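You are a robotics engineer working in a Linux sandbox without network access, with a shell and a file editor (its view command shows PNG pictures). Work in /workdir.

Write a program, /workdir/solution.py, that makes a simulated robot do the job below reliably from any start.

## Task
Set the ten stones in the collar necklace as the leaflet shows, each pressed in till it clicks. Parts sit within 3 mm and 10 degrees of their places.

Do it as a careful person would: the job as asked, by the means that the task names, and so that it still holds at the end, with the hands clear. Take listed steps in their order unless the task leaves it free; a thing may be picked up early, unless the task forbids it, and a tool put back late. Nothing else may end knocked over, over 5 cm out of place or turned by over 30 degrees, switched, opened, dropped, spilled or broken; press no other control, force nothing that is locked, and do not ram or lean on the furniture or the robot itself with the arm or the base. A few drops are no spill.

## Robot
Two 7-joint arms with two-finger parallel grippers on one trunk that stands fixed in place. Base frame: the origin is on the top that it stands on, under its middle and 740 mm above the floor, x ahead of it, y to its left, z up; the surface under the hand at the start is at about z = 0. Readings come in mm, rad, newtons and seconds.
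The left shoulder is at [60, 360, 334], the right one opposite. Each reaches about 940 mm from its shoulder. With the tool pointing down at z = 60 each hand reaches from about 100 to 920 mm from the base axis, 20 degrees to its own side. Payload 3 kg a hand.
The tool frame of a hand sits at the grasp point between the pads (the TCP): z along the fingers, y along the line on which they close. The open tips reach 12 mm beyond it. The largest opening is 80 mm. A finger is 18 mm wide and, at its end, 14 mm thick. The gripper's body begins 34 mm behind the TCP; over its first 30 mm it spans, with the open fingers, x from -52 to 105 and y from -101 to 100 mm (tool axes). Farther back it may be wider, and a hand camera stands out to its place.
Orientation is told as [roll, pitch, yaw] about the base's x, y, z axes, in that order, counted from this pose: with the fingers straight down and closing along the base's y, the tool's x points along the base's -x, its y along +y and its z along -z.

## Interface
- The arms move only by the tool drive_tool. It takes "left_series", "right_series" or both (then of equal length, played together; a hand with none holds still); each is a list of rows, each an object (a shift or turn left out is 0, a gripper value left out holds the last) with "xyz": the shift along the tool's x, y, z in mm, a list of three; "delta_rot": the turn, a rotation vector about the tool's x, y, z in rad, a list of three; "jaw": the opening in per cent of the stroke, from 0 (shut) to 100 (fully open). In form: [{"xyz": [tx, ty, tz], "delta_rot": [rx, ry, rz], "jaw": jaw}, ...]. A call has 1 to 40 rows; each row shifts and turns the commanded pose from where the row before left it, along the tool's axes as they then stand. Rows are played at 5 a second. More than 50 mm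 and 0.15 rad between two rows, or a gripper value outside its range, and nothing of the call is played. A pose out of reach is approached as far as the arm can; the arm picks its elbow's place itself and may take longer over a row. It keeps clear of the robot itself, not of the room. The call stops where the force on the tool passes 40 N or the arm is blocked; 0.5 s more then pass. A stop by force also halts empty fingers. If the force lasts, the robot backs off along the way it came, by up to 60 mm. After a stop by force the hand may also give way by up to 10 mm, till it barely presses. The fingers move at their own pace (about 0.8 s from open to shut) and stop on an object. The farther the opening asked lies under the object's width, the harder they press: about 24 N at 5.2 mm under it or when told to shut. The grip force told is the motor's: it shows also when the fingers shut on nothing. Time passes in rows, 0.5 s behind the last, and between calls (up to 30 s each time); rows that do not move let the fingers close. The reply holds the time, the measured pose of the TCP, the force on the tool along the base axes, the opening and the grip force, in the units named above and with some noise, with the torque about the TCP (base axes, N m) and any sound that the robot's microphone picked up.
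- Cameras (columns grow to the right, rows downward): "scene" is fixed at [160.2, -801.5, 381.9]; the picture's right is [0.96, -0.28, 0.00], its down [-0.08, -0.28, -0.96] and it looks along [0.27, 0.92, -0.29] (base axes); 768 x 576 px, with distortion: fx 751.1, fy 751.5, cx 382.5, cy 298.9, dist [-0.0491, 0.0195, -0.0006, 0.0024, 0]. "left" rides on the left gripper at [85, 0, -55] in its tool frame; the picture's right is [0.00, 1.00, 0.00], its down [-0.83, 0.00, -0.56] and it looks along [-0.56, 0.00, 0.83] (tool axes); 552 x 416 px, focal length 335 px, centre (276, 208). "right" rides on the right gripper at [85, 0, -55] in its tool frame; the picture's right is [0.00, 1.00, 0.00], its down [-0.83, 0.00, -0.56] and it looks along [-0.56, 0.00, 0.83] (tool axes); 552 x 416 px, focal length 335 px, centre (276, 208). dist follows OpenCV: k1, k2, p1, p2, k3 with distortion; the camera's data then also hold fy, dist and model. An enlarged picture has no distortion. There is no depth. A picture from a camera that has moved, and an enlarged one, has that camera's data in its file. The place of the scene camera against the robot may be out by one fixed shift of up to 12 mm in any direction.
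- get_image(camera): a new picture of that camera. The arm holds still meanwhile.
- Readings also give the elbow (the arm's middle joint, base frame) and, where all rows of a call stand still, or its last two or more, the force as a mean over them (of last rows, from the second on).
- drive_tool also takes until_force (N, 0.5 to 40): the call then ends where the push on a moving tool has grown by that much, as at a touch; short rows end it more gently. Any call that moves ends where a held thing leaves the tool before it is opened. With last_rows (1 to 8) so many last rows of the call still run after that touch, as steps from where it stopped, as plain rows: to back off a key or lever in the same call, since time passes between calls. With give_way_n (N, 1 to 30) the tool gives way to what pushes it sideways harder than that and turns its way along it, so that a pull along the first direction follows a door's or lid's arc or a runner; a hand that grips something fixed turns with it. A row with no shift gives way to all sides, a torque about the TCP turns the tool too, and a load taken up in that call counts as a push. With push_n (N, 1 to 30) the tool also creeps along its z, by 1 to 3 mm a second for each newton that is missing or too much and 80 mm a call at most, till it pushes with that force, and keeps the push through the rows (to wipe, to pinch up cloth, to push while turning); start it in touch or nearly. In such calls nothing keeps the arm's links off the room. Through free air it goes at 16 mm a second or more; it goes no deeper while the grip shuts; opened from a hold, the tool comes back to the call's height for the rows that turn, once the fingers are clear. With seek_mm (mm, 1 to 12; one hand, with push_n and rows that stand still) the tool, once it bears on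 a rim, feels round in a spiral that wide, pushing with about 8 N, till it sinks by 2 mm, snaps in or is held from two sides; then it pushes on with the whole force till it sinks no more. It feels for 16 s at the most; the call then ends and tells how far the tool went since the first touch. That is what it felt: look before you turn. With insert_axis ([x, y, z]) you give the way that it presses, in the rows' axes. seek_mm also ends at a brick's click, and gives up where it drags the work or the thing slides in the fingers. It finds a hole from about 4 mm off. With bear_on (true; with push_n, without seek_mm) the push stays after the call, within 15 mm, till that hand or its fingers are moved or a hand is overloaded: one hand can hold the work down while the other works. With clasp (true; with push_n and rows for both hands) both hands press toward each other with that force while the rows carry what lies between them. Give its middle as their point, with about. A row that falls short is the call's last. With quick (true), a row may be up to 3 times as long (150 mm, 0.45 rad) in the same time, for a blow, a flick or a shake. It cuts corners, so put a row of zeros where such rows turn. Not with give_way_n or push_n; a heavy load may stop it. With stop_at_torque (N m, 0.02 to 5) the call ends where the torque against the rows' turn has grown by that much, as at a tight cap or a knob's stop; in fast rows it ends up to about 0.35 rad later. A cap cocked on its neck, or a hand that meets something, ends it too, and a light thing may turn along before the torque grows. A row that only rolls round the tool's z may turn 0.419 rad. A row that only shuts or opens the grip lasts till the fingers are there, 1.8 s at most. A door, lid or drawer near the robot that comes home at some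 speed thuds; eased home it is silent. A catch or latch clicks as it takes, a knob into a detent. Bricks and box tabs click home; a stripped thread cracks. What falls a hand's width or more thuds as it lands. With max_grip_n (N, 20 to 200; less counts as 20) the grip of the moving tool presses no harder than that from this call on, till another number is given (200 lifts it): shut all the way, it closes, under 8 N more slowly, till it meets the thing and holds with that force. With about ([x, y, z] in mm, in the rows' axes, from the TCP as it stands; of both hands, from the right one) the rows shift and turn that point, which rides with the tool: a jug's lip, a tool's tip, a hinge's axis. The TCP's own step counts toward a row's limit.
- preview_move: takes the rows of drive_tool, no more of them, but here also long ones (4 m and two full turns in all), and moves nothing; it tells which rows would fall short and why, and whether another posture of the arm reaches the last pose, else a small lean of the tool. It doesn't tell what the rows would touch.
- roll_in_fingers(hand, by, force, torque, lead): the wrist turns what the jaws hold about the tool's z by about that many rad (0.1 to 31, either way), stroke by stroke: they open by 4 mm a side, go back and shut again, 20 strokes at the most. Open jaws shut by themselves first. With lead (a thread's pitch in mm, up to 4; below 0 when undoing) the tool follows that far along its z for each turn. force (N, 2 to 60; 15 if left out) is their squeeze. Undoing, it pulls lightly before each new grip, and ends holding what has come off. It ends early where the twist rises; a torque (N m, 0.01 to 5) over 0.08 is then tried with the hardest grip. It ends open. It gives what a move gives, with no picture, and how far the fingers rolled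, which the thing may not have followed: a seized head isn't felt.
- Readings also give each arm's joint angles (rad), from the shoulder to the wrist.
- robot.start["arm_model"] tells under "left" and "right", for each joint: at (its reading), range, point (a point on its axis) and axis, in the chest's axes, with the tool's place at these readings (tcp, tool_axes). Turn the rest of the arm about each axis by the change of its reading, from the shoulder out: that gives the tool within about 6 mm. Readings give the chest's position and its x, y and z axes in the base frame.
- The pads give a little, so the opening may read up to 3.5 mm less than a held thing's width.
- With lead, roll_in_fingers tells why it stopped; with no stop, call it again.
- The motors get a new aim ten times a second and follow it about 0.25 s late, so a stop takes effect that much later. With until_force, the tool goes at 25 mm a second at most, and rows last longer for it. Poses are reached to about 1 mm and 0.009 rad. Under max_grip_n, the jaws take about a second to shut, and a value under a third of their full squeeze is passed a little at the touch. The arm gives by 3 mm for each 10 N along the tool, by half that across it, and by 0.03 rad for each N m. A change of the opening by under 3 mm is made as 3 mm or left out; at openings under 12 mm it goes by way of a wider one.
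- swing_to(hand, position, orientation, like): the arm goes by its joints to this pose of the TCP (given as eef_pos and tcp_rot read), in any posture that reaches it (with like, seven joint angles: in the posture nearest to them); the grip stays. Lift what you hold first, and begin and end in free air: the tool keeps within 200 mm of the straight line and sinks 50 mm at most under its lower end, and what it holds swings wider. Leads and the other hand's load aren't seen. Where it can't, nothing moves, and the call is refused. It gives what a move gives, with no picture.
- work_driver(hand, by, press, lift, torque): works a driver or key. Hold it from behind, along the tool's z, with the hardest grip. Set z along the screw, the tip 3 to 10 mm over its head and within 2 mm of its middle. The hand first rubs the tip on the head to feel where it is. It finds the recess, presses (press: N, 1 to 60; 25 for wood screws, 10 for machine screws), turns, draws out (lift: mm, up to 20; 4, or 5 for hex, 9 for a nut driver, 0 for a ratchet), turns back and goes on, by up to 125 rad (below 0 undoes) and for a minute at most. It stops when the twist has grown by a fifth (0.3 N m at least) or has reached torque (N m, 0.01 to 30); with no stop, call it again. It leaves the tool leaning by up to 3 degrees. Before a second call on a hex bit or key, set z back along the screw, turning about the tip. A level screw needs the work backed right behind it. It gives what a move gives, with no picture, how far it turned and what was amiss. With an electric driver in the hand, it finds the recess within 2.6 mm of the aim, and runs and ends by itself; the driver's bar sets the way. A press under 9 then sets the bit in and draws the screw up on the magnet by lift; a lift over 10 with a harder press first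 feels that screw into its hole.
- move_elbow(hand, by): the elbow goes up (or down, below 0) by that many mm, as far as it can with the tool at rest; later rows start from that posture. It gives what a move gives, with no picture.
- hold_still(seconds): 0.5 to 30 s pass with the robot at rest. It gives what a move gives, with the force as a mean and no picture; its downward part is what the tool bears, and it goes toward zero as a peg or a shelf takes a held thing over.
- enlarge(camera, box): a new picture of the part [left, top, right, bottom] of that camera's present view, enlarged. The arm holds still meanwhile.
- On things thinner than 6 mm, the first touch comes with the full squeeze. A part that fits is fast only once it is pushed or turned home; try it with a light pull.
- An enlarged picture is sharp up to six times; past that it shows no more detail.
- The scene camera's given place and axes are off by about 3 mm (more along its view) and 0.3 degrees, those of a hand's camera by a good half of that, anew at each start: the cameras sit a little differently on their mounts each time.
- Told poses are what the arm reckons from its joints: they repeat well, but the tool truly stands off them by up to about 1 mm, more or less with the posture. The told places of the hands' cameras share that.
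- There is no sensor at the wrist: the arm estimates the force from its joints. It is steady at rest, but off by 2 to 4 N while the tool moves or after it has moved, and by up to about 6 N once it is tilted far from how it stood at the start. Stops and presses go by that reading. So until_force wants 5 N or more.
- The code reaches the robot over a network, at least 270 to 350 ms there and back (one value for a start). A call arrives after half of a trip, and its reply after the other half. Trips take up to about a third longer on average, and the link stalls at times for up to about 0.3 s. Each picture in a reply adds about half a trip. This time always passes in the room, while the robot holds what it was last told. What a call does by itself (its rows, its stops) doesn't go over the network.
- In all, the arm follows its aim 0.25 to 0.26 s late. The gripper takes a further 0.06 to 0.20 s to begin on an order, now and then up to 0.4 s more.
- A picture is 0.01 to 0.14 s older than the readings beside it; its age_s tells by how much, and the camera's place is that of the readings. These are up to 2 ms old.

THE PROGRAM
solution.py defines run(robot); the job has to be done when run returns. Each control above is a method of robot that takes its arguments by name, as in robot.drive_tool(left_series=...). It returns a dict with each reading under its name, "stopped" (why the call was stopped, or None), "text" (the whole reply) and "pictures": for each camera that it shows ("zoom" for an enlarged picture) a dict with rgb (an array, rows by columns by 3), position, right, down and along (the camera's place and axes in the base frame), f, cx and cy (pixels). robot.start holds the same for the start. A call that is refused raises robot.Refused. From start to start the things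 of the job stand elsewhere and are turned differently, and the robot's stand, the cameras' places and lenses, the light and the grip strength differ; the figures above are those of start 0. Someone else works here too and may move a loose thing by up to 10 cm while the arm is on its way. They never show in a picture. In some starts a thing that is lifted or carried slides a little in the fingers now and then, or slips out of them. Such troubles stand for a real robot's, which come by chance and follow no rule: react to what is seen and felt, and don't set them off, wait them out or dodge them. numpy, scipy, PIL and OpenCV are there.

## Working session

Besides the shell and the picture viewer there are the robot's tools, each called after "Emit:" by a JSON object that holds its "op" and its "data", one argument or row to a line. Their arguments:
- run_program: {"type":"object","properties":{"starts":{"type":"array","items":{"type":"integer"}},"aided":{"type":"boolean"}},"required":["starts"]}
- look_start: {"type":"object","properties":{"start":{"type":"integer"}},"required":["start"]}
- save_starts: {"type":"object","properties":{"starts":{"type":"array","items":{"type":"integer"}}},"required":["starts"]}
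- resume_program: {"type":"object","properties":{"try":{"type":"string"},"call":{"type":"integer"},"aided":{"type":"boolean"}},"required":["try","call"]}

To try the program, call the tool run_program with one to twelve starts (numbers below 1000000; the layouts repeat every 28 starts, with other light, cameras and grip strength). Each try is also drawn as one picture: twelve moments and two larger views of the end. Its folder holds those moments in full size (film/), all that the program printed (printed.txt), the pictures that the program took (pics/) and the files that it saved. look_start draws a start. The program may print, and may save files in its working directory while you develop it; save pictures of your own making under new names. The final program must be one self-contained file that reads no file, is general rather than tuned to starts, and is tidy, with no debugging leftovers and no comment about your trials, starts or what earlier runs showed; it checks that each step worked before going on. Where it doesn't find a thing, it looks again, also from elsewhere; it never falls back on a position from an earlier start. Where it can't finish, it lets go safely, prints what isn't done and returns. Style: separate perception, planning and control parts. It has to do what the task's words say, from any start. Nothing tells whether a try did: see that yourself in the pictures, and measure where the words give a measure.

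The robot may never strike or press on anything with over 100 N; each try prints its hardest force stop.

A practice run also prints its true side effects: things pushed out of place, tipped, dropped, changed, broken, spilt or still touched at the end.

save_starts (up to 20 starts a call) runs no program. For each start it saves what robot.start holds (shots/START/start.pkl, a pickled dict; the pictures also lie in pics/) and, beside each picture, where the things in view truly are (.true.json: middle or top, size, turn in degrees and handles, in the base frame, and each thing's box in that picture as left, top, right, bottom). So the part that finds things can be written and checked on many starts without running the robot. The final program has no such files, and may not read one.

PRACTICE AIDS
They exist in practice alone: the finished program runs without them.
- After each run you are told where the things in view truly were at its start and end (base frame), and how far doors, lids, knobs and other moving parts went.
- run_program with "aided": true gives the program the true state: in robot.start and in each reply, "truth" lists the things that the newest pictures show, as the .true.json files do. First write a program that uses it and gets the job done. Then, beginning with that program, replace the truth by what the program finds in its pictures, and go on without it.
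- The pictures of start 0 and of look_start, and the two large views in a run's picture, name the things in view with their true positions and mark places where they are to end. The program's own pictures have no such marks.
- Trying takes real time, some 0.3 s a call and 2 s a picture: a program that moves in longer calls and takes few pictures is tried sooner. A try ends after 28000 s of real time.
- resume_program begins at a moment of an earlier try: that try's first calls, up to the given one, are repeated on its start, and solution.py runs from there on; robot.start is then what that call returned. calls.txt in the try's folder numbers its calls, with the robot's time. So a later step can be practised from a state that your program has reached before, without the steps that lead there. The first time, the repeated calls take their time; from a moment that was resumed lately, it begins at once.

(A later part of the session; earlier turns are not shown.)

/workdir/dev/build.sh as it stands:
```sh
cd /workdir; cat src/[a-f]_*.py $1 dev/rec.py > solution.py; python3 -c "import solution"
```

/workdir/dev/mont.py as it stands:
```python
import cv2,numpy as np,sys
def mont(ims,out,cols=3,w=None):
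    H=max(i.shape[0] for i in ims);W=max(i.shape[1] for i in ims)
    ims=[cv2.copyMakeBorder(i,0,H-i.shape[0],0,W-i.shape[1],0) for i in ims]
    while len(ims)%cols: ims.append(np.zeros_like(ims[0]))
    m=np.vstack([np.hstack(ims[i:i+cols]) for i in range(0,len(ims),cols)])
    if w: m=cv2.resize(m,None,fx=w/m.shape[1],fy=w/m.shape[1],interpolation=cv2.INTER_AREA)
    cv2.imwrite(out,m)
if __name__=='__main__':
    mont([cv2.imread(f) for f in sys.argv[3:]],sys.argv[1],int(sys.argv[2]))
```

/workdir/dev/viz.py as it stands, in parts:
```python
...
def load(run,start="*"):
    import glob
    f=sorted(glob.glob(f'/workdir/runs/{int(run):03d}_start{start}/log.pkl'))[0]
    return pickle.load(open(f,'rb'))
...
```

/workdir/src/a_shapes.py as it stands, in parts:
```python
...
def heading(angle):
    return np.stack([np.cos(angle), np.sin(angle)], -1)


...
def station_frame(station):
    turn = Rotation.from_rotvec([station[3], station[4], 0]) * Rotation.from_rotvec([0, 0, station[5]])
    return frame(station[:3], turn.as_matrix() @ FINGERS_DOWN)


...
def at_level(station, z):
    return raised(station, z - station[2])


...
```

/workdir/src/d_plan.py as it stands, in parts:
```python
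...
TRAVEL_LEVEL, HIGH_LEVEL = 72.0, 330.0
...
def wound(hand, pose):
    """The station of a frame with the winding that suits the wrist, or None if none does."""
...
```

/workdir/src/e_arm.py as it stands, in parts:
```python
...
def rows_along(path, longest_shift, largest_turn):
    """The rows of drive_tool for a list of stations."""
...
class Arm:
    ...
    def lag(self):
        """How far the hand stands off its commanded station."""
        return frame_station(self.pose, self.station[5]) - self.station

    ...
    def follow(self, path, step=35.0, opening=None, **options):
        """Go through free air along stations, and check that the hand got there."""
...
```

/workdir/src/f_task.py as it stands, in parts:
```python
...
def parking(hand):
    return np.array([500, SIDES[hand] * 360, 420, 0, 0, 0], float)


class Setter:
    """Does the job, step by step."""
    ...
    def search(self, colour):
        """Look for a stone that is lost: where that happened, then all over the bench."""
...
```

```bash
cd /workdir && for s in 18 14; do echo "=== $s"; grep -v -e '####' -e ' pv ' -e ' held ' -e 'press' -e 'snap' -e 'hover' -e 'seated' -e ' gap ' runs/013_start$s/printed.txt | cut -c1-170 | head -100; grep -c ' pv ' runs/013_start$s/printed.txt; grep ' pv ' runs/013_start$s/printed.txt | sed 's/.*(row [0-9]*: //; s/;.*//' | sort | uniq -c; done; sed -n 1,5p runs/013_start24/calls.txt | cut -c1-300
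```

```text
=== 18
[  8    17] collar [344.  58.] 0.0 leaflet [516.  24.] 2.0
[ 24    34] calibration share 0.91
[ 24    34] calibrated left 3 [345.86  59.03] 0.23 [ 0.61  1.42 -0.07] [-0.7  0.4 -5.4]
[ 46    62] calibration share 0.92
[ 46    62] calibrated right 4 [346.1  58.8] -0.02 [-0.55 -0.47  1.16] [-3.3  1.6  0.5]
[ 50    69] lying red [ 205.7 -276.7   -0.2] 111.6 1.78 fine [ 0.2 -0.  -0. ] [0.  0.  4.7] 0.32
[ 51    69] lying green [ 415.5 -123.6   -0.1] 52.0 0.12 fine [-0.1 -0.  -0. ] [0.1 0.1 0.5] 0.7
[ 52    69] lying yellow [458.9 -71.3   0.1] 25.0 0.61 fine [0.6 0.3 0. ] [ 0.  -0.  10.8] 0.84
[ 53    69] lying blue [ 282.9 -111.1   -0.1] 3.2 0.13 fine [-0.1 -0.2 -0. ] [-0.  -0.2 -0.6] 0.8
[ 58    80] lying purple [353.9 264.    0. ] 77.0 0.07 fine [-0.2 -0.1 -0. ] [ 0.  -0.1 -0.5] 0.84
[ 59    80] lying pink [293.2 253.5   0.1] 18.8 0.09 fine [-0.1 -0.2  0. ] [-0. -0.  0.] 0.65
[ 60    80] lying yellow [322.8 330.4  -0.1] 1.0 0.3 fine [0.1 0.2 0. ] [-0.   0.  -0.7] 0.8
[ 66    92] lying red [ 203.2 -275.9   -0.2] -19.8 0.29 fine [ 0.3  0.3 -0. ] [ 0.  -0.   2.9] 0.92
[ 67    92] lying pink [ 68.7 -53.8  -0.1] 27.1 0.28 fine [ 0.3 -0.1  0. ] [ 0.1  0.1 -1.1] 0.85
[ 73   103] lying green [178.3 205.2  -0.1] 37.3 0.27 fine [ 0.3 -0.1 -0. ] [ 0.  -0.1  0.7] 0.82
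[ 74   103] lying blue [180.8 341.7  -0.1] 6.4 0.15 fine [ 0.1 -0.1 -0. ] [0.1 0.  1.6] 0.88
[ 74   103] ----- middle purple stone
[ 75   107] grip 0 left [353.77 263.93  18.4    0.     0.     1.07] 18.4 1.34 4
[ 77   110] lying purple [353.9 263.6   0. ] 76.9 0.05 fine [-0.  -0.1  0. ] [-0.  -0.  -0.4] 0.92
[ 89   130] entry [206.96  59.04  41.55   0.     0.    -0.26] lag [0.14 0.06 0.45] short 1.45 [0.34 0.66] [0.3, 0.3, 4.4]
[ 94   137] ----- middle red stone
[ 96   142] grip 0 left [ 203.45 -275.65   18.4     0.      0.     -2.78] 23.1 5.86 4
[ 98   147] lying red [ 201.8 -276.1   -0.2] 163.6 0.09 fine [0.1 0.  0. ] [-0.1  0.  -0.8] 0.94
[110   168] entry [256.58  59.4   41.39  -0.     0.     0.64] lag [ 0.02 -0.3  -0.39] short 0.81 [-0.18 -0.  ] [-0.9, 1.4, 10.6]
[115   175] ----- left pink stone
[118   184] grip 0 right [293.16 253.35  18.4    0.     0.     1.38] 17.0 2.19 4
[122   190] lying pink [365.4 228.6  -0.1] 0.9 0.05 fine [-0.1 -0.1  0. ] [ 0.  -0.1 -0.9] 0.81
left pink stone: the pink stone is no longer where it was
[126   203] grip 0 left [365.31 228.59  18.4    0.     0.    -0.78] 16.4 0.05 4
[128   207] lying pink [365.4 228.1   0.1] 0.2 0.03 fine [-0.1  0.1  0. ] [-0.1 -0.1 -0.2] 0.9
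[130   207] lying yellow [318.7 156.9  19.7] 14.5 2.73 fine [ 0.4 -0.5 -0. ] [0.1 0.  0.6] 0.29
[142   227] entry [228.24  95.23  41.38   0.     0.    -0.26] lag [-0.84 -0.03 -0.18] short 1.12 [-0.14 -0.53] [-0.6, 2.7, 14.0]
[147   234] ----- right pink stone
[151   245] grip 0 right [ 69.02 -53.9   18.4    0.     0.     2.29] 16.4 7.09 6
[153   255] lying pink [ 67.8 -54.3  -0.1] -4.7 0.05 fine [ 0.1 -0.1  0.1] [0.  0.1 0.7] 0.92
[165   275] entry [226.21  22.57  40.45  -0.     0.     0.8 ] lag [ 0.09  0.13 -0.35] short 1.45 [-0.01  0.23] [-2.0, -0.8, 8.0]
[170   282] ----- left green stone
[172   286] grip 0 right [178.6  205.07  18.4    0.     0.     2.23] 18.0 3.48 4
[174   290] lying green [178.3 204.6  -0.5] 37.0 0.16 fine [-0.1 -0.   0. ] [ 0.2 -0.   0.6] 0.86
[186   311] entry [262.82  96.42  42.22   0.    -0.     0.  ] lag [-0.42 -0.02  0.38] short 0.78 [0.68 0.18] [3.5, 0.8, 3.7]
[192   319] ----- right green stone
[193   321] grip 0 right [ 415.45 -123.62   18.4     0.      0.      0.92] 18.0 1.23 4
[195   324] lying green [ 415.  -123.6   -0. ] 52.5 0.05 fine [ 0.  -0.1  0. ] [-0.  -0.1 -0.2] 0.89
[207   343] entry [265.35  21.89  41.64   0.     0.01   1.58] lag [-0.15  0.41  0.46] short 0.96 [-0.25  0.41] [-0.3, 1.0, 4.8]
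[213   351] ----- left yellow stone
[214   354] grip 16 right [322.86 330.64  18.4    0.     0.     1.31] 16.4 3.42 4
[216   357] lying yellow [322.5 329.2  -0.2] -2.9 0.11 fine [0.1 0.6 0. ] [0.  0.  2.9] 0.87
[229   378] entry [317.82 143.16  43.55   0.     0.01   1.83] lag [-0.22 -0.86  0.05] short 0.95 [-0.12 -0.26] [0.1, 0.8, 3.3]
[235   386] ----- right yellow stone
[236   388] grip 0 right [459.54 -70.96  18.4    0.     0.     0.1 ] 17.0 0.35 4
[238   392] lying yellow [456.2 -71.7   0.6] 4.0 0.76 fine [ 2.4  0.2 -0. ] [ 0.  -0.1  3.3] 0.99
[250   410] entry [318.2  -23.81  41.71  -0.01   0.01   0.52] lag [ 0.2  -0.29  0.29] short 1.59 [0.3  0.01] [-0.6, 1.2, 3.3]
[255   418] ----- left blue stone
[256   420] grip 0 right [ 282.82 -111.27   18.4     0.      0.      0.83] 16.4 0.07 4
[258   422] lying blue [ 282.4 -111.6   -0. ] 2.8 0.04 fine [-0.1 -0.   0. ] [0.  0.  0.5] 0.98
[270   441] entry [287.38 126.41  42.19  -0.01  -0.     0.27] lag [-0.18 -0.31  0.81] short 1.11 [-0.48 -0.31] [0.4, 0.4, 2.8]
[276   450] ----- right blue stone
right blue stone: no hand can get at the blue stone
right blue stone: no hand can get at the blue stone
right blue stone: no hand can get at the blue stone
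right blue stone: no hand can get at the blue stone
right blue stone: no hand can get at the blue stone
right blue stone: no hand can get at the blue stone
right blue stone: no hand can get at the blue stone
right blue stone: no hand can get at the blue stone
not set: ['right blue stone']
1601
    856 the arm would meet the other arm
    745 the arm would meet the robot's body
=== 14
[  8    16] collar [344.  60.] 0.0 leaflet [496.  12.] -5.0
[ 24    32] calibration share 0.93
[ 24    32] calibrated left 3 [345.64  60.06] -0.05 [-0.88  1.78  1.53] [ 1.9  2.4 -1.8]
[ 46    57] calibration share 0.88
[ 46    57] calibrated right 4 [346.52  60.76] 0.06 [0.08 0.09 0.83] [ 0.7  3.8 -0.6]
[ 50    64] lying red [ 292.7 -113.    -0.1] 85.5 0.13 fine [-0.1 -0.2 -0. ] [-0.2 -0.  -1.2] 0.76
[ 51    64] lying green [ 205.9 -117.8   -0.2] 38.0 0.53 fine [ 0.2 -0.2 -0. ] [-0.2 -0.1  1.7] 0.78
[ 52    64] lying pink [ 303.5 -223.5   -0. ] -1.9 0.1 fine [-0.2  0.2  0. ] [-0.1 -0.1 -0.7] 0.51
[ 53    64] lying yellow [ 370.1 -189.2   -0.1] 14.2 0.42 fine [-0.3  0.   0. ] [  0.1   0.2 -11.4] 0.72
[ 54    64] lying blue [ 266.5 -170.8   -0. ] 20.1 0.07 fine [-0.1  0.1 -0. ] [-0.  -0.1  0.8] 0.93
[ 59    74] lying green [358.9 377.4  -0.1] -8.0 0.14 fine [-0.  0. -0.] [ 0.  -0.  -0.8] 0.79
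[ 60    74] lying pink [221.3 230.6  -0.1] 14.3 0.11 fine [ 0.1 -0.2  0. ] [ 0.  -0.1  0. ] 0.79
[ 61    74] lying yellow [331.  231.4  -0.1] 18.2 0.32 fine [-0.1 -0.1 -0. ] [-0.1  0.2  1.6] 0.71
[ 67    85] lying purple [118.1  42.6  -0.2] 35.5 0.39 fine [ 0.2 -0.2 -0. ] [ 0.  -0.   0.5] 0.98
[ 73    94] lying blue [178.9 297.   -0.1] 13.8 0.27 fine [ 0.2 -0.2 -0. ] [0. 0. 3.] 0.85
[ 73    94] ----- middle purple stone
[ 74    98] grip 0 left [118.3   42.41  18.4    0.     0.    -2.77] 18.4 3.58 4
[ 76   103] lying purple [117.1  42.   -0.4] 36.2 0.14 fine [0.  0.  0.1] [-0.   0.3 -0.4] 0.93
[ 88   121] entry [207.7   59.88  41.41  -0.    -0.    -3.41] lag [-0.2   0.12  0.09] short 1.39 [-0.2  -0.38] [-0.2, 1.5, 3.3]
[ 93   128] ----- middle red stone
[ 97   139] grip 0 right [ 292.59 -113.24   18.4     0.      0.      1.47] 21.0 0.98 4
[ 99   143] lying red [ 292.  -112.9   -0.4] 83.3 0.1 fine [-0.1 -0.   0. ] [ 0.  -0.   0.7] 0.87
[112   162] entry [258.98  60.82  40.79  -0.     0.    -0.  ] lag [0.12 0.68 0.81] short 1.21 [-0.38 -0.32] [-1.5, -2.1, 3.4]
[118   170] ----- left pink stone
[119   172] grip 0 right [221.38 230.34  18.4    0.     0.     1.82] 17.0 2.11 4
[121   176] lying pink [221.8 231.1  -0.2] 13.0 0.06 fine [ 0.  -0.1  0. ] [0.1 0.  1.1] 0.89
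[133   194] entry [227.94  96.35  42.15  -0.     0.     0.01] lag [ 0.46 -0.05  0.65] short 1.25 [ 0.16 -0.05] [0.4, -0.4, 1.6]
[139   202] ----- right pink stone
[141   209] grip 5 left [ 303.36 -223.33   18.4     0.      0.     -1.35] 16.4 1.85 4
[143   215] lying pink [ 301.7 -223.9    0. ] 27.2 0.03 fine [-0.   0.1  0.1] [-0.  0.  0.] 0.86
right pink stone: the pink stone cannot be set as it sits in the fingers
[157   239] grip 0 left [334.52  60.74  38.4    0.     0.    -1.05] 16.4 -0.01 4
[159   241] lying pink [333.8  60.4  20.1] 15.0 0.04 fine [-0.1  0.1  0. ] [-0.  -0.  -0.1] 0.83
[161   241] lying blue [ 264.6 -172.    -0.7] 11.4 2.53 fine [ 0.5  1.5 -0. ] [-0.  0.  3.] 0.5
[172   258] entry [226.78  23.99  41.56  -0.01   0.01  -0.27] lag [ 0.22 -0.49  0.34] short 1.44 [-0.18 -0.19] [-0.6, 2.0, 5.2]
[177   265] ----- left green stone
[178   267] grip 0 left [ 206.09 -118.     18.4     0.      0.     -1.66] 21.2 2.28 4
[180   270] lying green [ 204.6 -118.    -0.2] 39.8 0.08 fine [-0.  0. -0.] [ 0.1  0.  -0.3] 0.82
[182   270] lying blue [ 265.2 -171.3   -0.6] -8.5 0.83 fine [-0.1 -0.   0. ] [ 0.1 -0.  -0.8] 1.0
[193   290] entry [264.6   96.19  41.65  -0.    -0.     0.79] lag [ 0.   -0.09  0.35] short 1.25 [0.1  0.21] [0.8, 0.3, 5.8]
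[198   297] ----- right green stone
[199   299] grip 0 left [358.83 377.42  18.4    0.     0.     0.63] 21.2 1.96 4
[201   305] lying green [359.1 377.9  -0.1] -8.5 0.05 fine [-0.  0.  0.] [ 0.  -0.1 -0.1] 0.88
[213   323] entry [264.82  22.87  43.25  -0.01  -0.02  -0.78] lag [-0.52  0.33  0.55] short 0.25 [ 0.38 -0.37] [2.8, -1.3, 0.6]
[218   330] ----- left yellow stone
[220   335] grip 0 left [330.9  231.3   18.4    0.     0.    -0.44] 16.4 0.87 4
[222   338] lying yellow [329.7 231.9   0.3] 23.8 0.72 fine [ 1.  -0.5  0. ] [ 0.  -0.  -4.1] 0.91
[234   355] entry [318.64 143.41  41.37   0.     0.    -0.26] lag [ 0.26 -0.21  0.03] short 1.33 [ 0.06 -0.01] [0.2, 0.5, 2.9]
[239   361] ----- right yellow stone
[243   371] grip 0 right [ 369.74 -189.17   18.4     0.      0.      0.83] 16.4 0.03 4
[245   374] lying yellow [ 368.4 -189.9    0.2] 2.4 0.57 fine [0.6 0.8 0. ] [-0.  -0.  -0.1] 0.9
[257   392] entry [319.62 -23.26  40.89  -0.     0.01   0.28] lag [ 0.18 -0.04  0.31] short 1.51 [0.18 0.16] [0.1, -1.2, 5.2]
[262   399] ----- left blue stone
left blue stone: no hand can get at the blue stone
left blue stone: no hand can get at the blue stone
left blue stone: no hand can get at the blue stone
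left blue stone: no hand can get at the blue stone
left blue stone: no hand can get at the blue stone
left blue stone: no hand can get at the blue stone
left blue stone: no hand can get at the blue stone
left blue stone: no hand can get at the blue stone
[263   401] ----- right blue stone
[265   894] grip 0 left [ 265.02 -171.3    18.4     0.      0.     -1.47] 16.4 1.44 4
[267   899] lying blue [ 264.5 -171.2   -0.1] 20.7 0.04 fine [-0.   0.1  0.1] [-0.1  0.   0.1] 0.92
[279   917] entry [287.05  -6.72  41.81   0.01  -0.    -0.27] lag [-0.25 -0.28  0.29] short 1.39 [-0.25 -0.48] [-0.2, 1.8, 1.8]
not set: ['left blue stone']
1568
    576 the arm would meet the other arm
    992 the arm would meet the robot's body
1 2.1 s drive_tool
2 4.5 s drive_tool
3 7.2 s drive_tool
4 7.6 s get_image
5 10.2 s drive_tool
```

```bash
cd /workdir && grep -n -i -B6 -A3 'stopped' runs/013_start24/calls.txt | cut -c1-260 | head -60; ls runs/013_start24 runs/013_start24/film
```

```text
runs/013_start24:
calls.txt
film
film.png
log.pkl
pics
printed.txt
solution.py

runs/013_start24/film:
00_0s.png
01_27s.png
02_52s.png
03_83s.png
04_108s.png
05_136s.png
06_175s.png
07_222s.png
08_285s.png
09_375s.png
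10_465s.png
11_569s.png
```

View /workdir/runs/013_start24/film.png

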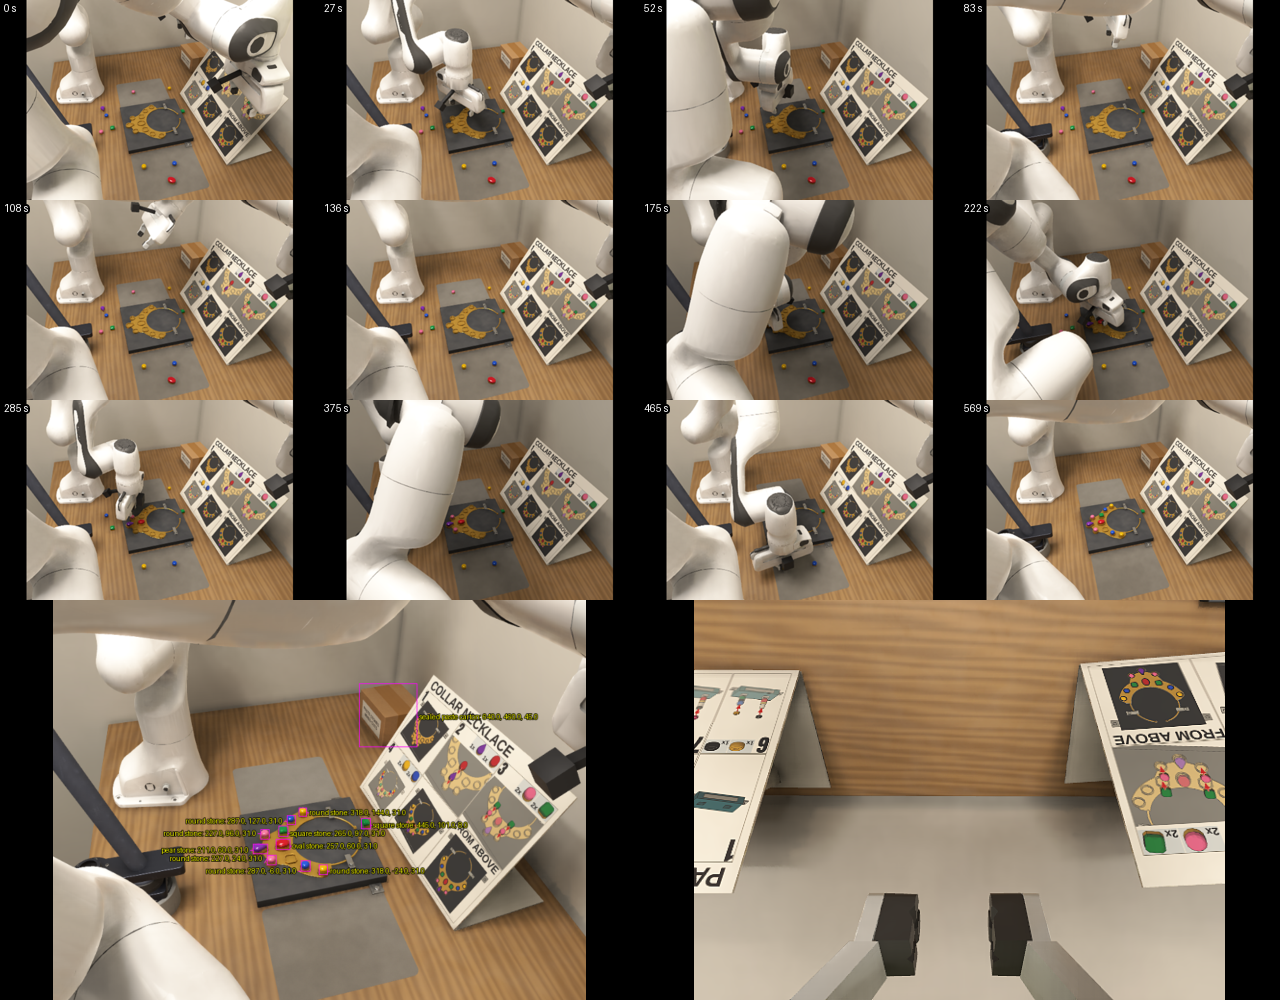

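```bash
cd /workdir && sed -n '138,150p;225,236p' runs/013_start24/calls.txt; grep ' pv ' runs/013_start18/printed.txt | head -30 | cut -c1-150; ls runs/013_start24/pics | head -80 | tr '\n' ' '
```

```text
138 174.6 s drive_tool
139 175.7 s drive_tool
140 176.8 s drive_tool
141 178.8 s drive_tool
142 180.7 s drive_tool
143 182.2 s drive_tool
144 184.1 s drive_tool
145 185.6 s drive_tool
146 186.0 s enlarge
147 188.3 s drive_tool
148 190.9 s swing_to
149 191.3 s preview_move
150 198.5 s drive_tool
225 315.2 s drive_tool
226 316.4 s drive_tool
227 317.5 s drive_tool
228 319.4 s drive_tool
229 321.3 s drive_tool
230 322.9 s drive_tool
231 324.6 s drive_tool
232 326.1 s drive_tool
233 326.5 s enlarge
234 328.9 s drive_tool
235 330.7 s swing_to
236 331.1 s preview_move
[151   245]    pv  would fall short: row 5, 6 (row 5: the arm would meet the robot's body; short by 63.0 mm and 0.244 
[277   452]    pv  would fall short: row 4, 5, 6 (row 4: the arm would meet the robot's body; short by 5.0 mm and 0.05
[277   452]    pv  would fall short: row 8, 9 (row 8: the arm would meet the robot's body; short by 61.0 mm and 0.0 ra
[277   452]    pv  would fall short: row 6, 7, 8 (row 6: the arm would meet the other arm; short by 12.0 mm and 0.14 r
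[277   452]    pv  would fall short: row 9, 10, 11 (row 9: the arm would meet the other arm; short by 13.0 mm and 0.0 
[277   452]    pv  would fall short: row 4, 5, 6 (row 4: the arm would meet the robot's body; short by 3.0 mm and 0.03
[277   452]    pv  would fall short: row 8, 9 (row 8: the arm would meet the robot's body; short by 59.0 mm and 0.0 ra
[277   452]    pv  would fall short: row 6, 7, 8 (row 6: the arm would meet the other arm; short by 12.0 mm and 0.122 
[277   452]    pv  would fall short: row 9, 10, 11 (row 9: the arm would meet the other arm; short by 13.0 mm and 0.0 
[277   452]    pv  would fall short: row 5, 6, 7 (row 5: the arm would meet the robot's body; short by 11.0 mm and 0.1
[277   452]    pv  would fall short: row 9, 10 (row 9: the arm would meet the robot's body; short by 56.0 mm and 0.0 r
[277   452]    pv  would fall short: row 7, 8, 9 (row 7: the arm would meet the other arm; short by 9.0 mm and 0.122 r
[277   452]    pv  would fall short: row 10, 11, 12 (row 10: the arm would meet the other arm; short by 25.0 mm and 0.
[277   452]    pv  would fall short: row 4, 5, 6 (row 4: the arm would meet the robot's body; short by 5.0 mm and 0.05
[277   452]    pv  would fall short: row 8, 9 (row 8: the arm would meet the robot's body; short by 60.0 mm and 0.0 ra
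[277   452]    pv  would fall short: row 6, 7, 8 (row 6: the arm would meet the other arm; short by 12.0 mm and 0.14 r
[277   452]    pv  would fall short: row 9, 10, 11 (row 9: the arm would meet the other arm; short by 13.0 mm and 0.0 
[277   452]    pv  would fall short: row 4, 5, 6 (row 4: the arm would meet the robot's body; short by 5.0 mm and 0.05
[277   452]    pv  would fall short: row 8, 9 (row 8: the arm would meet the robot's body; short by 59.0 mm and 0.0 ra
[277   452]    pv  would fall short: row 6, 7, 8 (row 6: the arm would meet the other arm; short by 8.0 mm and 0.105 r
[277   452]    pv  would fall short: row 9, 10, 11 (row 9: the arm would meet the other arm; short by 13.0 mm and 0.0 
[277   452]    pv  would fall short: row 4, 5 (row 4: the arm would meet the robot's body; short by 63.0 mm and 0.576 
[277   452]    pv  would fall short: row 7, 8 (row 7: the arm would meet the robot's body; short by 60.0 mm and 0.0 ra
[277   452]    pv  would fall short: row 5, 6, 7 (row 5: the arm would meet the other arm; short by 8.0 mm and 0.07 ra
[277   452]    pv  would fall short: row 8, 9, 10 (row 8: the arm would meet the other arm; short by 13.0 mm and 0.0 r
[277   452]    pv  would fall short: row 4, 5 (row 4: the arm would meet the robot's body; short by 49.0 mm and 0.471 
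[277   452]    pv  would fall short: row 7, 8 (row 7: the arm would meet the robot's body; short by 57.0 mm and 0.0 ra
[277   452]    pv  would fall short: row 5, 6, 7 (row 5: the arm would meet the other arm; short by 10.0 mm and 0.105 
[277   452]    pv  would fall short: row 8, 9, 10 (row 8: the arm would meet the other arm; short by 13.0 mm and 0.0 r
[277   452]    pv  would fall short: row 5, 6, 7 (row 5: the arm would meet the robot's body; short by 11.0 mm and 0.1
000_left.json 000_left.png 000_right.json 000_right.png 000_scene.json 000_scene.png 005_left.json 005_left.png 009_right.json 009_right.png 014_left.json 014_left.png 015_zoom.json 015_zoom.png 016_zoom.json 016_zoom.png 017_zoom.json 017_zoom.png 022_left.json 022_left.png 023_zoom.json 023_zoom.png 024_zoom.json 024_zoom.png 025_zoom.json 025_zoom.png 029_left.json 029_left.png 030_zoom.json 030_zoom.png 031_zoom.json 031_zoom.png 032_zoom.json 032_zoom.png 039_right.json 039_right.png 040_zoom.json 040_zoom.png 041_zoom.json 041_zoom.png 042_zoom.json 042_zoom.png 047_right.json 047_right.png 048_zoom.json 048_zoom.png 049_zoom.json 049_zoom.png 050_zoom.json 050_zoom.png 054_right.json 054_right.png 055_zoom.json 055_zoom.png 056_zoom.json 056_zoom.png 057_zoom.json 057_zoom.png 061_right.json 061_right.png 062_zoom.json 062_zoom.png 063_zoom.json 063_zoom.png 064_zoom.json 064_zoom.png 069_right.json 069_right.png 070_zoom.json 070_zoom.png 071_zoom.json 071_zoom.png 072_zoom.json 072_zoom.png 079_left.json 079_left.png 081_zoom.json 081_zoom.png 082_zoom.json 082_zoom.png 
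```

```bash
cd /workdir && awk '$2>222 && $2<245' runs/013_start24/calls.txt; echo; awk '$2>400 && $2<421' runs/013_start24/calls.txt; cat dev/t2.py; cat > dev/t7.py <<'E'
from viz import *
D=load(13,24)
for e in D['log']:
    if 130<e['n']<152 or 220<e['n']<240:
        r=e['reading'];print(e['n'],e['who'][-2:],r['t'],'R',r['right_eef_pos'],r['right_tcp_rot'],r['right_joint angles'],r['right_elbow'])
E
cd dev; python3 t7.py
```

```text
169 223.7 s drive_tool
170 225.3 s drive_tool
171 225.7 s enlarge
172 228.0 s drive_tool
173 229.9 s swing_to
174 230.3 s preview_move
175 234.8 s drive_tool
176 236.0 s swing_to
177 240.2 s swing_to
178 240.5 s preview_move
179 241.8 s drive_tool
180 243.4 s swing_to
181 243.9 s preview_move
182 244.3 s preview_move

278 400.9 s drive_tool
279 402.4 s drive_tool
280 402.9 s enlarge
281 405.2 s drive_tool
282 406.8 s swing_to
283 407.2 s preview_move
284 411.8 s drive_tool
285 413.0 s swing_to
286 418.5 s swing_to
287 418.9 s preview_move
288 420.1 s drive_tool
289 420.5 s preview_move
from viz import *
D=load(sys.argv[1]);last=None
for e in D['log']:
    r=e['reading'];k=(tuple(r['left_eef_pos']),tuple(r['right_eef_pos']))
    if last is None or np.abs(np.array(k)-last).max()>3:
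        print(e['n'],'L',np.round(r['left_eef_pos']),np.round(r['left_tcp_rot'],1),np.round(r['left_elbow']),np.round(r['left_joint angles'],2),'| R',np.round(r['right_eef_pos']),np.round(r['right_elbow']),np.round(r['right_joint angles'],2))
    last=np.array(k)
131 ['aim', 'close_up'] 212.7 R [257.1, 59.5, 54.5] [-0.005, 0.005, 0.639] [2.204, 0.634, -0.937, 2.412, 1.033, 0.588, -0.22] [-20.9, -137.7, 560.0]
139 ['shows_seated', 'close_up'] 225.3 R [257.0, 59.8, 66.9] [0.002, 0.002, 0.647] [2.234, 0.602, -0.976, 2.426, 1.004, 0.593, -0.209] [-19.9, -147.2, 568.0]
148 ['confirm', 'close_up'] 252.7 R [499.8, -360.1, 420.0] [-0.001, 0.001, 0.004] [0.049, -0.377, -0.042, 2.238, -0.017, 1.281, 0.012] [19.9, -365.0, 658.0]
149 ['look_around', 'picture'] 252.7 R [499.8, -360.1, 420.0] [-0.001, 0.001, 0.004] [0.049, -0.377, -0.042, 2.238, -0.017, 1.281, 0.012] [19.9, -365.0, 658.0]
227 ['shows_seated', 'close_up'] 402.4 R [264.9, 94.6, 65.7] [-0.016, -0.014, 1.544] [0.119, 0.66, 0.935, 2.321, -1.014, 0.627, 0.297] [283.0, -267.0, 554.0]
235 ['confirm', 'close_up'] 423.8 R [499.8, -359.7, 420.3] [0.004, 0.0, -0.002] [0.04, -0.377, -0.035, 2.238, -0.01, 1.281, 0.01] [21.0, -364.0, 658.0]
236 ['look_around', 'picture'] 423.8 R [499.8, -359.7, 420.3] [0.004, 0.0, -0.002] [0.04, -0.377, -0.035, 2.238, -0.01, 1.281, 0.01] [21.0, -364.0, 658.0]
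```

```bash
cd /workdir && cat > dev/t8.py <<'E'
import json,glob,numpy as np
rows=[]
for s in range(28):
    seen={}
    for f in glob.glob(f'/workdir/shots/{s}/pics/*.true.json'):
        for t in json.load(open(f))['things']:
            seen[(t['name'],tuple(np.round(t['centre'][:2])))]=t
    st=[t for t in seen.values() if 'stone' in t['name']]
    lf=[t for t in seen.values() if t['name']=='leaflet']
    P=np.array([t['centre'][:2] for t in st])
    dl=np.hypot(*(P-[60,360]).T);dr=np.hypot(*(P-[60,-360]).T);dc=np.hypot(*P.T)
    dd=np.linalg.norm(P[:,None]-P[None],axis=-1)+np.eye(len(P))*999
    print(s,len(st),'L',P[dl.argmin()].round(),dl.min().round(),'R',P[dr.argmin()].round(),dr.min().round(),'C',P[dc.argmin()].round(),dc.min().round(),'maxx',P[P[:,0].argmax()].round(),'y',P[:,1].min().round(),P[:,1].max().round(),'pair',dd.min().round(),'tilt',max(t['tilt'] for t in st))
E
python3 dev/t8.py; python3 - <<'E'
import pickle,numpy as np
s=pickle.load(open('/workdir/shots/18/start.pkl','rb'))
print(s['arm_model']['left']['range']);print(s['arm_model']['left']['point']);print(s['arm_model']['left']['at'])
E
```

```text
0 10 L [166. 107.] 274.0 R [ 245. -216.] 234.0 C [166. 107.] 197.0 maxx [503. 161.] y -216.0 307.0 pair 43.0 tilt 0
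1 10 L [164. 267.] 140.0 R [ 267. -352.] 207.0 C [160.  37.] 164.0 maxx [424. 237.] y -352.0 267.0 pair 55.0 tilt 0
2 8 L [337. 258.] 295.0 R [ 296. -192.] 290.0 C [267. 144.] 303.0 maxx [ 447. -328.] y -328.0 258.0 pair 52.0 tilt 0
3 10 L [292. 285.] 244.0 R [  95. -132.] 231.0 C [  95. -132.] 163.0 maxx [ 476. -238.] y -376.0 285.0 pair 52.0 tilt 0
4 10 L [ 68. 184.] 176.0 R [ 157. -144.] 237.0 C [ 95. -45.] 105.0 maxx [473.  74.] y -223.0 287.0 pair 60.0 tilt 0
5 10 L [237. 291.] 190.0 R [ 127. -232.] 144.0 C [129. -44.] 136.0 maxx [464. -38.] y -232.0 307.0 pair 55.0 tilt 0
6 10 L [125. 141.] 228.0 R [ 127. -197.] 176.0 C [168.  19.] 169.0 maxx [ 509. -198.] y -323.0 320.0 pair 57.0 tilt 0
7 9 L [158. 131.] 249.0 R [ 245. -182.] 257.0 C [158. 131.] 205.0 maxx [520. 108.] y -182.0 274.0 pair 44.0 tilt 0
8 10 L [193. 187.] 218.0 R [ 150. -186.] 196.0 C [115. -19.] 117.0 maxx [495. 229.] y -317.0 285.0 pair 54.0 tilt 0
9 10 L [312. 173.] 314.0 R [ 100. -197.] 168.0 C [ 100. -197.] 221.0 maxx [516. 220.] y -291.0 294.0 pair 46.0 tilt 0
10 10 L [143. 194.] 186.0 R [ 199. -257.] 173.0 C [176. -75.] 191.0 maxx [523. -25.] y -257.0 249.0 pair 44.0 tilt 0
11 10 L [152. 178.] 204.0 R [ 308. -279.] 261.0 C [217.  76.] 230.0 maxx [523.  99.] y -279.0 178.0 pair 66.0 tilt 0
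12 10 L [226. 236.] 207.0 R [ 333. -203.] 315.0 C [196. -46.] 201.0 maxx [499. -77.] y -233.0 250.0 pair 50.0 tilt 0
13 10 L [228. 116.] 296.0 R [ 203. -238.] 188.0 C [142.  56.] 153.0 maxx [ 540. -320.] y -338.0 284.0 pair 72.0 tilt 0
14 10 L [179. 297.] 135.0 R [ 301. -224.] 277.0 C [120.  44.] 128.0 maxx [ 368. -190.] y -224.0 378.0 pair 63.0 tilt 0
15 10 L [189. 299.] 143.0 R [ 143. -159.] 217.0 C [109.  35.] 114.0 maxx [ 335. -193.] y -193.0 299.0 pair 45.0 tilt 0
16 10 L [237. 338.] 178.0 R [195. -60.] 329.0 C [169.  88.] 191.0 maxx [ 515. -177.] y -249.0 338.0 pair 53.0 tilt 0
17 9 L [275. 128.] 316.0 R [ 356. -273.] 309.0 C [182.  32.] 185.0 maxx [505.   8.] y -341.0 128.0 pair 54.0 tilt 0
18 10 L [181. 342.] 122.0 R [ 202. -275.] 165.0 C [ 67. -53.] 85.0 maxx [458. -70.] y -275.0 342.0 pair 63.0 tilt 0
19 10 L [315. 319.] 258.0 R [ 209. -224.] 202.0 C [201. 128.] 238.0 maxx [518.  77.] y -275.0 319.0 pair 51.0 tilt 0
20 9 L [301. 302.] 248.0 R [ 304. -302.] 251.0 C [278. 136.] 309.0 maxx [519. 125.] y -334.0 302.0 pair 55.0 tilt 0
21 10 L [154. 249.] 145.0 R [ 203. -215.] 204.0 C [ 253. -131.] 285.0 maxx [ 428. -192.] y -215.0 273.0 pair 54.0 tilt 0
22 10 L [116. 208.] 162.0 R [ 161. -194.] 194.0 C [157. -42.] 163.0 maxx [527. 202.] y -229.0 223.0 pair 72.0 tilt 0
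23 10 L [243. 317.] 188.0 R [ 202. -278.] 164.0 C [ 202. -278.] 344.0 maxx [493. 284.] y -282.0 317.0 pair 45.0 tilt 0
24 10 L [113. 202.] 167.0 R [ 227. -130.] 284.0 C [96. 67.] 117.0 maxx [445. 101.] y -204.0 286.0 pair 47.0 tilt 0
25 10 L [226. 256.] 196.0 R [ 369. -126.] 388.0 C [158.  48.] 165.0 maxx [532. 118.] y -255.0 379.0 pair 62.0 tilt 0
26 10 L [181. 147.] 245.0 R [ 287. -220.] 267.0 C [172.  53.] 180.0 maxx [ 380. -123.] y -229.0 245.0 pair 46.0 tilt 0
27 10 L [257. 281.] 212.0 R [ 206. -247.] 185.0 C [209. 141.] 252.0 maxx [ 518. -173.] y -313.0 281.0 pair 69.0 tilt 0
[[-2.86234, 2.86234], [-1.72788, 1.72788], [-2.86234, 2.86234], [0.10472, 3.03687], [-2.86234, 2.86234], [-0.57596, 3.12414], [-3.64774, 2.07694]]
[[60.0, 360.0, 0.0], [60.0, 360.0, 0.0], [-3.6, 372.6, 309.3], [73.3, 347.9, 326.1], [420.5, 241.8, 176.4], [420.5, 241.8, 176.4], [504.9, 216.6, 69.4]]
[0.19583, -0.20665, 0.11257, 2.37906, 0.02775, 0.96779, 0.28903]
```

```bash
cd /workdir && cat > dev/x3.py <<'E'

import re
def run(robot):
    R=robot._r
    st=Setter(robot)
    for arm in st.arms.values():
        arm.follow([at_level(arm.station, max(arm.station[2], HIGH_LEVEL)), parking(arm.hand)], opening=40)
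    arm=st.arms['right']
    def probe(centre,phi,yaw,lean,d0=270,d1=20):
        u=heading(phi)
        # lean>0: top of the hand away from centre
        lv=lean*np.array([-u[1],u[0]])
        a=np.r_[np.array(centre)+u*d0,20,lv,yaw];b=np.r_[np.array(centre)+u*d1,20,lv,yaw]
        a=wound(arm.hand,station_frame(np.r_[np.array(centre)+u*150,20,lv,yaw]))
        if a is None: return 'wind'
        b=a.copy();a[:2]=np.array(centre)+u*d0;b[:2]=np.array(centre)+u*d1
        rows=rows_along([arm.station,at_level(a,72),a],150,0.6)+rows_along([a,b],1000,1)
        t=R.preview_move(right_series=rows)['text']
        m=re.search(r'row ([\d, ]+) \(row (\d+): ([^;]*); short by ([\d.]+) mm and ([\d.]+)',t)
        if not m: return 'ok'
        if int(m[2])!=len(rows): return 'early:'+m[3][-12:]
        return f"{d1+float(m[4]):.0f}/{m[5]}{m[3][-4:]}"
    arm.follow([np.array([330,0,150,0,0,1.0])])
    for phi in (0,-0.5,-1.0,-1.5):
        for lean in (0,0.17,0.35,0.55):
            print('shoulder phi',phi,'lean',lean,[probe((60,360),phi,phi+np.pi+dy,lean) for dy in (-3.14,-1.57,-1.0,-0.5,0,0.5,1.0)])
    arm.follow([np.array([330,-50,150,0,0,1.0])])
    for phi in (-0.7,0,0.7,1.4):
        for lean in (0,0.3):
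            print('column phi',phi,'lean',lean,[probe((0,0),phi,phi+np.pi+dy,lean,d0=200) for dy in (-3.14,-1.57,-1.0,-0.5,0,0.5,1.0)])
    arm.follow([np.array([400,-250,150,0,0,0.])])
    for phi in (0,0.8):
        for lean in (0,0.35,0.55,0.75):
            print('own phi',phi,'lean',lean,[probe((60,-360),phi,phi+dy,lean,d0=380) for dy in (-1.5,0,1.5,3.14)])
    # elbow
    for yaw,pos in ((3.6,(210,60)),(-1.0,(260,60)),(3.9,(143,77))):
        arm.follow([np.array([330,-50,100,0,0,0.5]),np.array([*pos,100,0,0,yaw])])
        print('before',arm.joints,arm.reading['right_elbow'],arm.lag.round(3),arm.reading['t'])
        for by in (150,):
            try:
                arm.reading=robot.move_elbow(hand='right',by=by)
                print('after',arm.joints,arm.reading['right_elbow'],arm.lag.round(3),arm.reading['t'],arm.reading['text'][:200])
            except robot.Refused as e: print('refused',e)
    arm.follow([np.array([330,-50,150,0,0,0.5]),parking('right')])
E
sh dev/build.sh dev/x3.py
```

```text
(no output)
```

Emit:
{"op": "run_program", "data": {
  "starts": [18]
}}

```text
start 18: the program ran to its end; ended at 121 s after 204 calls; force stops 0; side effects: none; picture: runs/014_start18/film.png
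truly, at the start (base frame, mm): oval stone middle [202.0, -275.0, 8.0], turned 73.0 degrees; pear stone middle [353.0, 269.0, 8.0], turned -14.0 degrees; square stone middle [178.0, 205.0, 8.0], turned 38.0 degrees; round stone middle [281.0, -111.0, 8.0], turned 93.0 degrees; round stone middle [322.0, 331.0, 8.0], turned 0.0 degrees; round stone middle [67.0, -53.0, 8.0], turned 56.0 degrees; square stone middle [414.0, -123.0, 8.0], turned -38.0 degrees; round stone middle [181.0, 342.0, 8.0], turned 128.0 degrees; round stone middle [458.0, -70.0, 8.0], turned -112.0 degrees; round stone middle [292.0, 254.0, 8.0], turned -132.0 degrees; leaflet middle [610.0, 31.0, 133.0], turned -88.0 degrees; sealed paste carton middle [640.0, 460.0, 45.0], turned -86.0 degrees
truly, at the end (base frame, mm): oval stone middle [202.0, -275.0, 8.0], turned 73.0 degrees; pear stone middle [353.0, 269.0, 8.0], turned -14.0 degrees; square stone middle [178.0, 205.0, 8.0], turned 38.0 degrees; round stone middle [281.0, -111.0, 8.0], turned 93.0 degrees; round stone middle [322.0, 331.0, 8.0], turned 0.0 degrees; round stone middle [67.0, -53.0, 8.0], turned 56.0 degrees; square stone middle [414.0, -123.0, 8.0], turned -38.0 degrees; round stone middle [181.0, 342.0, 8.0], turned 128.0 degrees; round stone middle [458.0, -70.0, 8.0], turned -112.0 degrees; round stone middle [292.0, 254.0, 8.0], turned -132.0 degrees; sealed paste carton middle [640.0, 460.0, 45.0], turned -86.0 degrees
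inger_force: 0.2
left
before [ 0.833  0.204  0.506  2.574 -0.258  0.4   -2.334] [121.0, -234.2, 629.0] [ 0.5    0.4   -0.7    0.001 -0.001  0.003] 110.7
after [ 0.833  0.202  0.506  2.576 -0.257  0.398 -2.332] [121.0, -234.2, 629.0] [ 0.4    0.3   -0.8    0.001 -0.001 -0.003] 111.9 t: 111.9
left_eef_pos: [499.9, 360.2, 419.5]
left_tcp_rot: [0.0, 0.0, -0.002]
left_ft_force: [-0.5, -0.8, 0.0]
left_wrist_torque: [0.2, -0.15, -0.13]
left_finger_gap: 40.0
left_finger_force: 0.1
left_
############################################################################################################################################################################################################################################################################################################################################################################################################################################################################################################################################################################################################################################################################################################################################################################################################################################################################################################################################################################################################################################################################################################################################################################################################################################################################################################################################################################################################################################################################################################################################################################################################################################################################################################################################################################################################################################################################################################################################################################################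#################################################################################### real 144 cpu 0
```

```bash
cd /workdir && grep -v '####' runs/014_start18/printed.txt | cut -c1-330
```

```text
shoulder phi 0 lean 0 ['211/0.0body', '206/0.0body', '188/0.0body', '154/0.0body', '154/0.0body', '155/0.0body', '185/0.0body']
shoulder phi 0 lean 0.17 ['198/0.0body', '193/0.0body', '179/0.0body', '145/0.0body', '146/0.0body', '147/0.0body', '175/0.0body']
shoulder phi 0 lean 0.35 ['181/0.0body', '181/0.0body', '167/0.0body', '135/0.0body', '136/0.0body', '137/0.0body', '161/0.0body']
shoulder phi 0 lean 0.55 ['early:is stretched', 'early:is stretched', 'early:is stretched', 'early:is stretched', 'early:is stretched', 'early:is stretched', 'early:is stretched']
shoulder phi -0.5 lean 0 ['214/0.0body', '209/0.0body', '191/0.0body', '157/0.0body', '156/0.0body', '158/0.0body', '189/0.0body']
shoulder phi -0.5 lean 0.17 ['201/0.0body', '196/0.0body', '181/0.0body', '148/0.0body', '149/0.0body', '150/0.0body', '178/0.0body']
shoulder phi -0.5 lean 0.35 ['184/0.0body', '184/0.0body', '168/0.0body', '138/0.0body', '139/0.0body', '140/0.0body', '165/0.0body']
shoulder phi -0.5 lean 0.55 ['162/0.0body', '168/0.0body', '153/0.0body', '126/0.0body', '126/0.0body', '126/0.0body', '152/0.0body']
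shoulder phi -1.0 lean 0 ['wind', '209/0.0body', '189/0.0body', '158/0.0body', '158/0.0body', '158/0.0body', '192/0.0body']
shoulder phi -1.0 lean 0.17 ['wind', '197/0.0body', '179/0.0body', '150/0.0body', '149/0.0body', '150/0.0body', '181/0.0body']
shoulder phi -1.0 lean 0.35 ['wind', '186/0.0body', '167/0.0body', '140/0.0body', '139/0.0body', '140/0.0body', '168/0.0body']
shoulder phi -1.0 lean 0.55 ['wind', '168/0.0body', '152/0.0body', '128/0.0body', '126/0.0body', '126/0.0body', '154/0.0body']
shoulder phi -1.5 lean 0 ['213/0.0body', '208/0.0body', "early:robot's body", "early:robot's body", '156/0.0 arm', "early:robot's body", "early:robot's body"]
shoulder phi -1.5 lean 0.17 ['200/0.0body', '196/0.0body', "early:robot's body", "early:robot's body", '148/0.0body', "early:robot's body", "early:robot's body"]
shoulder phi -1.5 lean 0.35 ["early:robot's body", '190/0.0body', "early:robot's body", "early:robot's body", '137/0.0body', "early:robot's body", "early:robot's body"]
shoulder phi -1.5 lean 0.55 ["early:robot's body", "early:robot's body", "early:robot's body", "early:robot's body", "early:robot's body", "early:robot's body", "early:robot's body"]
column phi -0.7 lean 0 ['wind', '170/0.0body', '170/0.0body', '170/0.0body', '170/0.0body', '170/0.0body', '170/0.0body']
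column phi -0.7 lean 0.3 ['wind', '118/0.0body', '87/0.0body', '87/0.0body', '87/0.0body', '87/0.0body', '104/0.0body']
column phi 0 lean 0 ['144/0.0body', '137/0.0body', '96/0.0body', '86/0.0body', '86/0.0body', '86/0.0body', '103/0.0body']
column phi 0 lean 0.3 ['102/0.0body', '117/0.0body', '88/0.0body', '86/0.0body', '82/0.0body', '73/0.0body', '86/0.0body']
column phi 0.7 lean 0 ['142/0.0body', '135/0.0body', '96/0.0body', '85/0.0body', '86/0.0body', '85/0.0body', '102/0.0body']
column phi 0.7 lean 0.3 ['110/0.0body', '117/0.0body', '88/0.0body', '76/0.0body', '72/0.0body', '69/0.0body', '86/0.0body']
column phi 1.4 lean 0 ['early:he other arm', "early:robot's body", "early:robot's body", "early:robot's body", 'early:he other arm', "early:robot's body", 'wind']
column phi 1.4 lean 0.3 ['early:he other arm', 'early:he other arm', 'early:he other arm', 'early:he other arm', 'early:he other arm', 'early:he other arm', 'wind']
own phi 0 lean 0 ['203/0.0body', '213/0.0der)', '213/0.0der)', '155/0.0body']
own phi 0 lean 0.35 ['182/0.0body', '182/0.0body', '182/0.0body', '188/0.0der)']
own phi 0 lean 0.55 ['166/0.0der)', '160/0.0der)', '166/0.0der)', '144/0.0der)']
own phi 0 lean 0.75 ['148/0.0body', '138/0.0body', '147/0.0body', '110/0.0der)']
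own phi 0.8 lean 0 ['206/0.0body', '214/0.0body', '208/0.0body', '157/0.0body']
own phi 0.8 lean 0.35 ['197/0.0body', '197/0.0body', '197/0.0body', '197/0.0body']
own phi 0.8 lean 0.55 ['169/0.0body', '162/0.0body', '169/0.0body', '154/0.0body']
own phi 0.8 lean 0.75 ['149/0.0body', '141/0.0body', '149/0.0body', '113/0.0body']
before [ 0.251  0.304  0.888  2.548 -0.552  0.461 -1.972] [184.0, -262.2, 620.0] [ 0.2    0.3   -0.6   -0.002 -0.001 -0.005] 92.4
after [ 0.454  0.243  0.71   2.562 -0.393  0.424 -2.087] [158.9, -251.9, 625.9] [ 0.2    0.1   -0.7   -0.003  0.001 -0.003] 93.8 t: 93.8
left_eef_pos: [499.9, 360.2, 419.5]
left_tcp_rot: [0.0, 0.0, -0.002]
left_ft_force: [-0.5, -0.9, 0.0]
left_wrist_torque: [0.17, -0.16, -0.13]
left_finger_gap: 40.0
left_finger_force: 0.0
left_
before [ 1.283  0.218 -0.147  2.513  0.089  0.417  2.059] [114.0, -220.9, 625.1] [ 0.8   -0.7   -1.1   -0.001  0.005  0.   ] 101.5
after [ 1.283  0.218 -0.147  2.513  0.084  0.415  2.059] [114.0, -220.9, 625.1] [ 0.5   -0.6   -0.9    0.001  0.003  0.003] 102.7 t: 102.7
left_eef_pos: [499.9, 360.2, 419.5]
left_tcp_rot: [0.0, 0.0, -0.002]
left_ft_force: [-0.5, -0.8, -0.1]
left_wrist_torque: [0.18, -0.16, -0.1]
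left_finger_gap: 40.0
left_finger_force: 0.2
left
before [ 0.833  0.204  0.506  2.574 -0.258  0.4   -2.334] [121.0, -234.2, 629.0] [ 0.5    0.4   -0.7    0.001 -0.001  0.003] 110.7
after [ 0.833  0.202  0.506  2.576 -0.257  0.398 -2.332] [121.0, -234.2, 629.0] [ 0.4    0.3   -0.8    0.001 -0.001 -0.003] 111.9 t: 111.9
left_eef_pos: [499.9, 360.2, 419.5]
left_tcp_rot: [0.0, 0.0, -0.002]
left_ft_force: [-0.5, -0.8, 0.0]
left_wrist_torque: [0.2, -0.15, -0.13]
left_finger_gap: 40.0
left_finger_force: 0.1
left_
```

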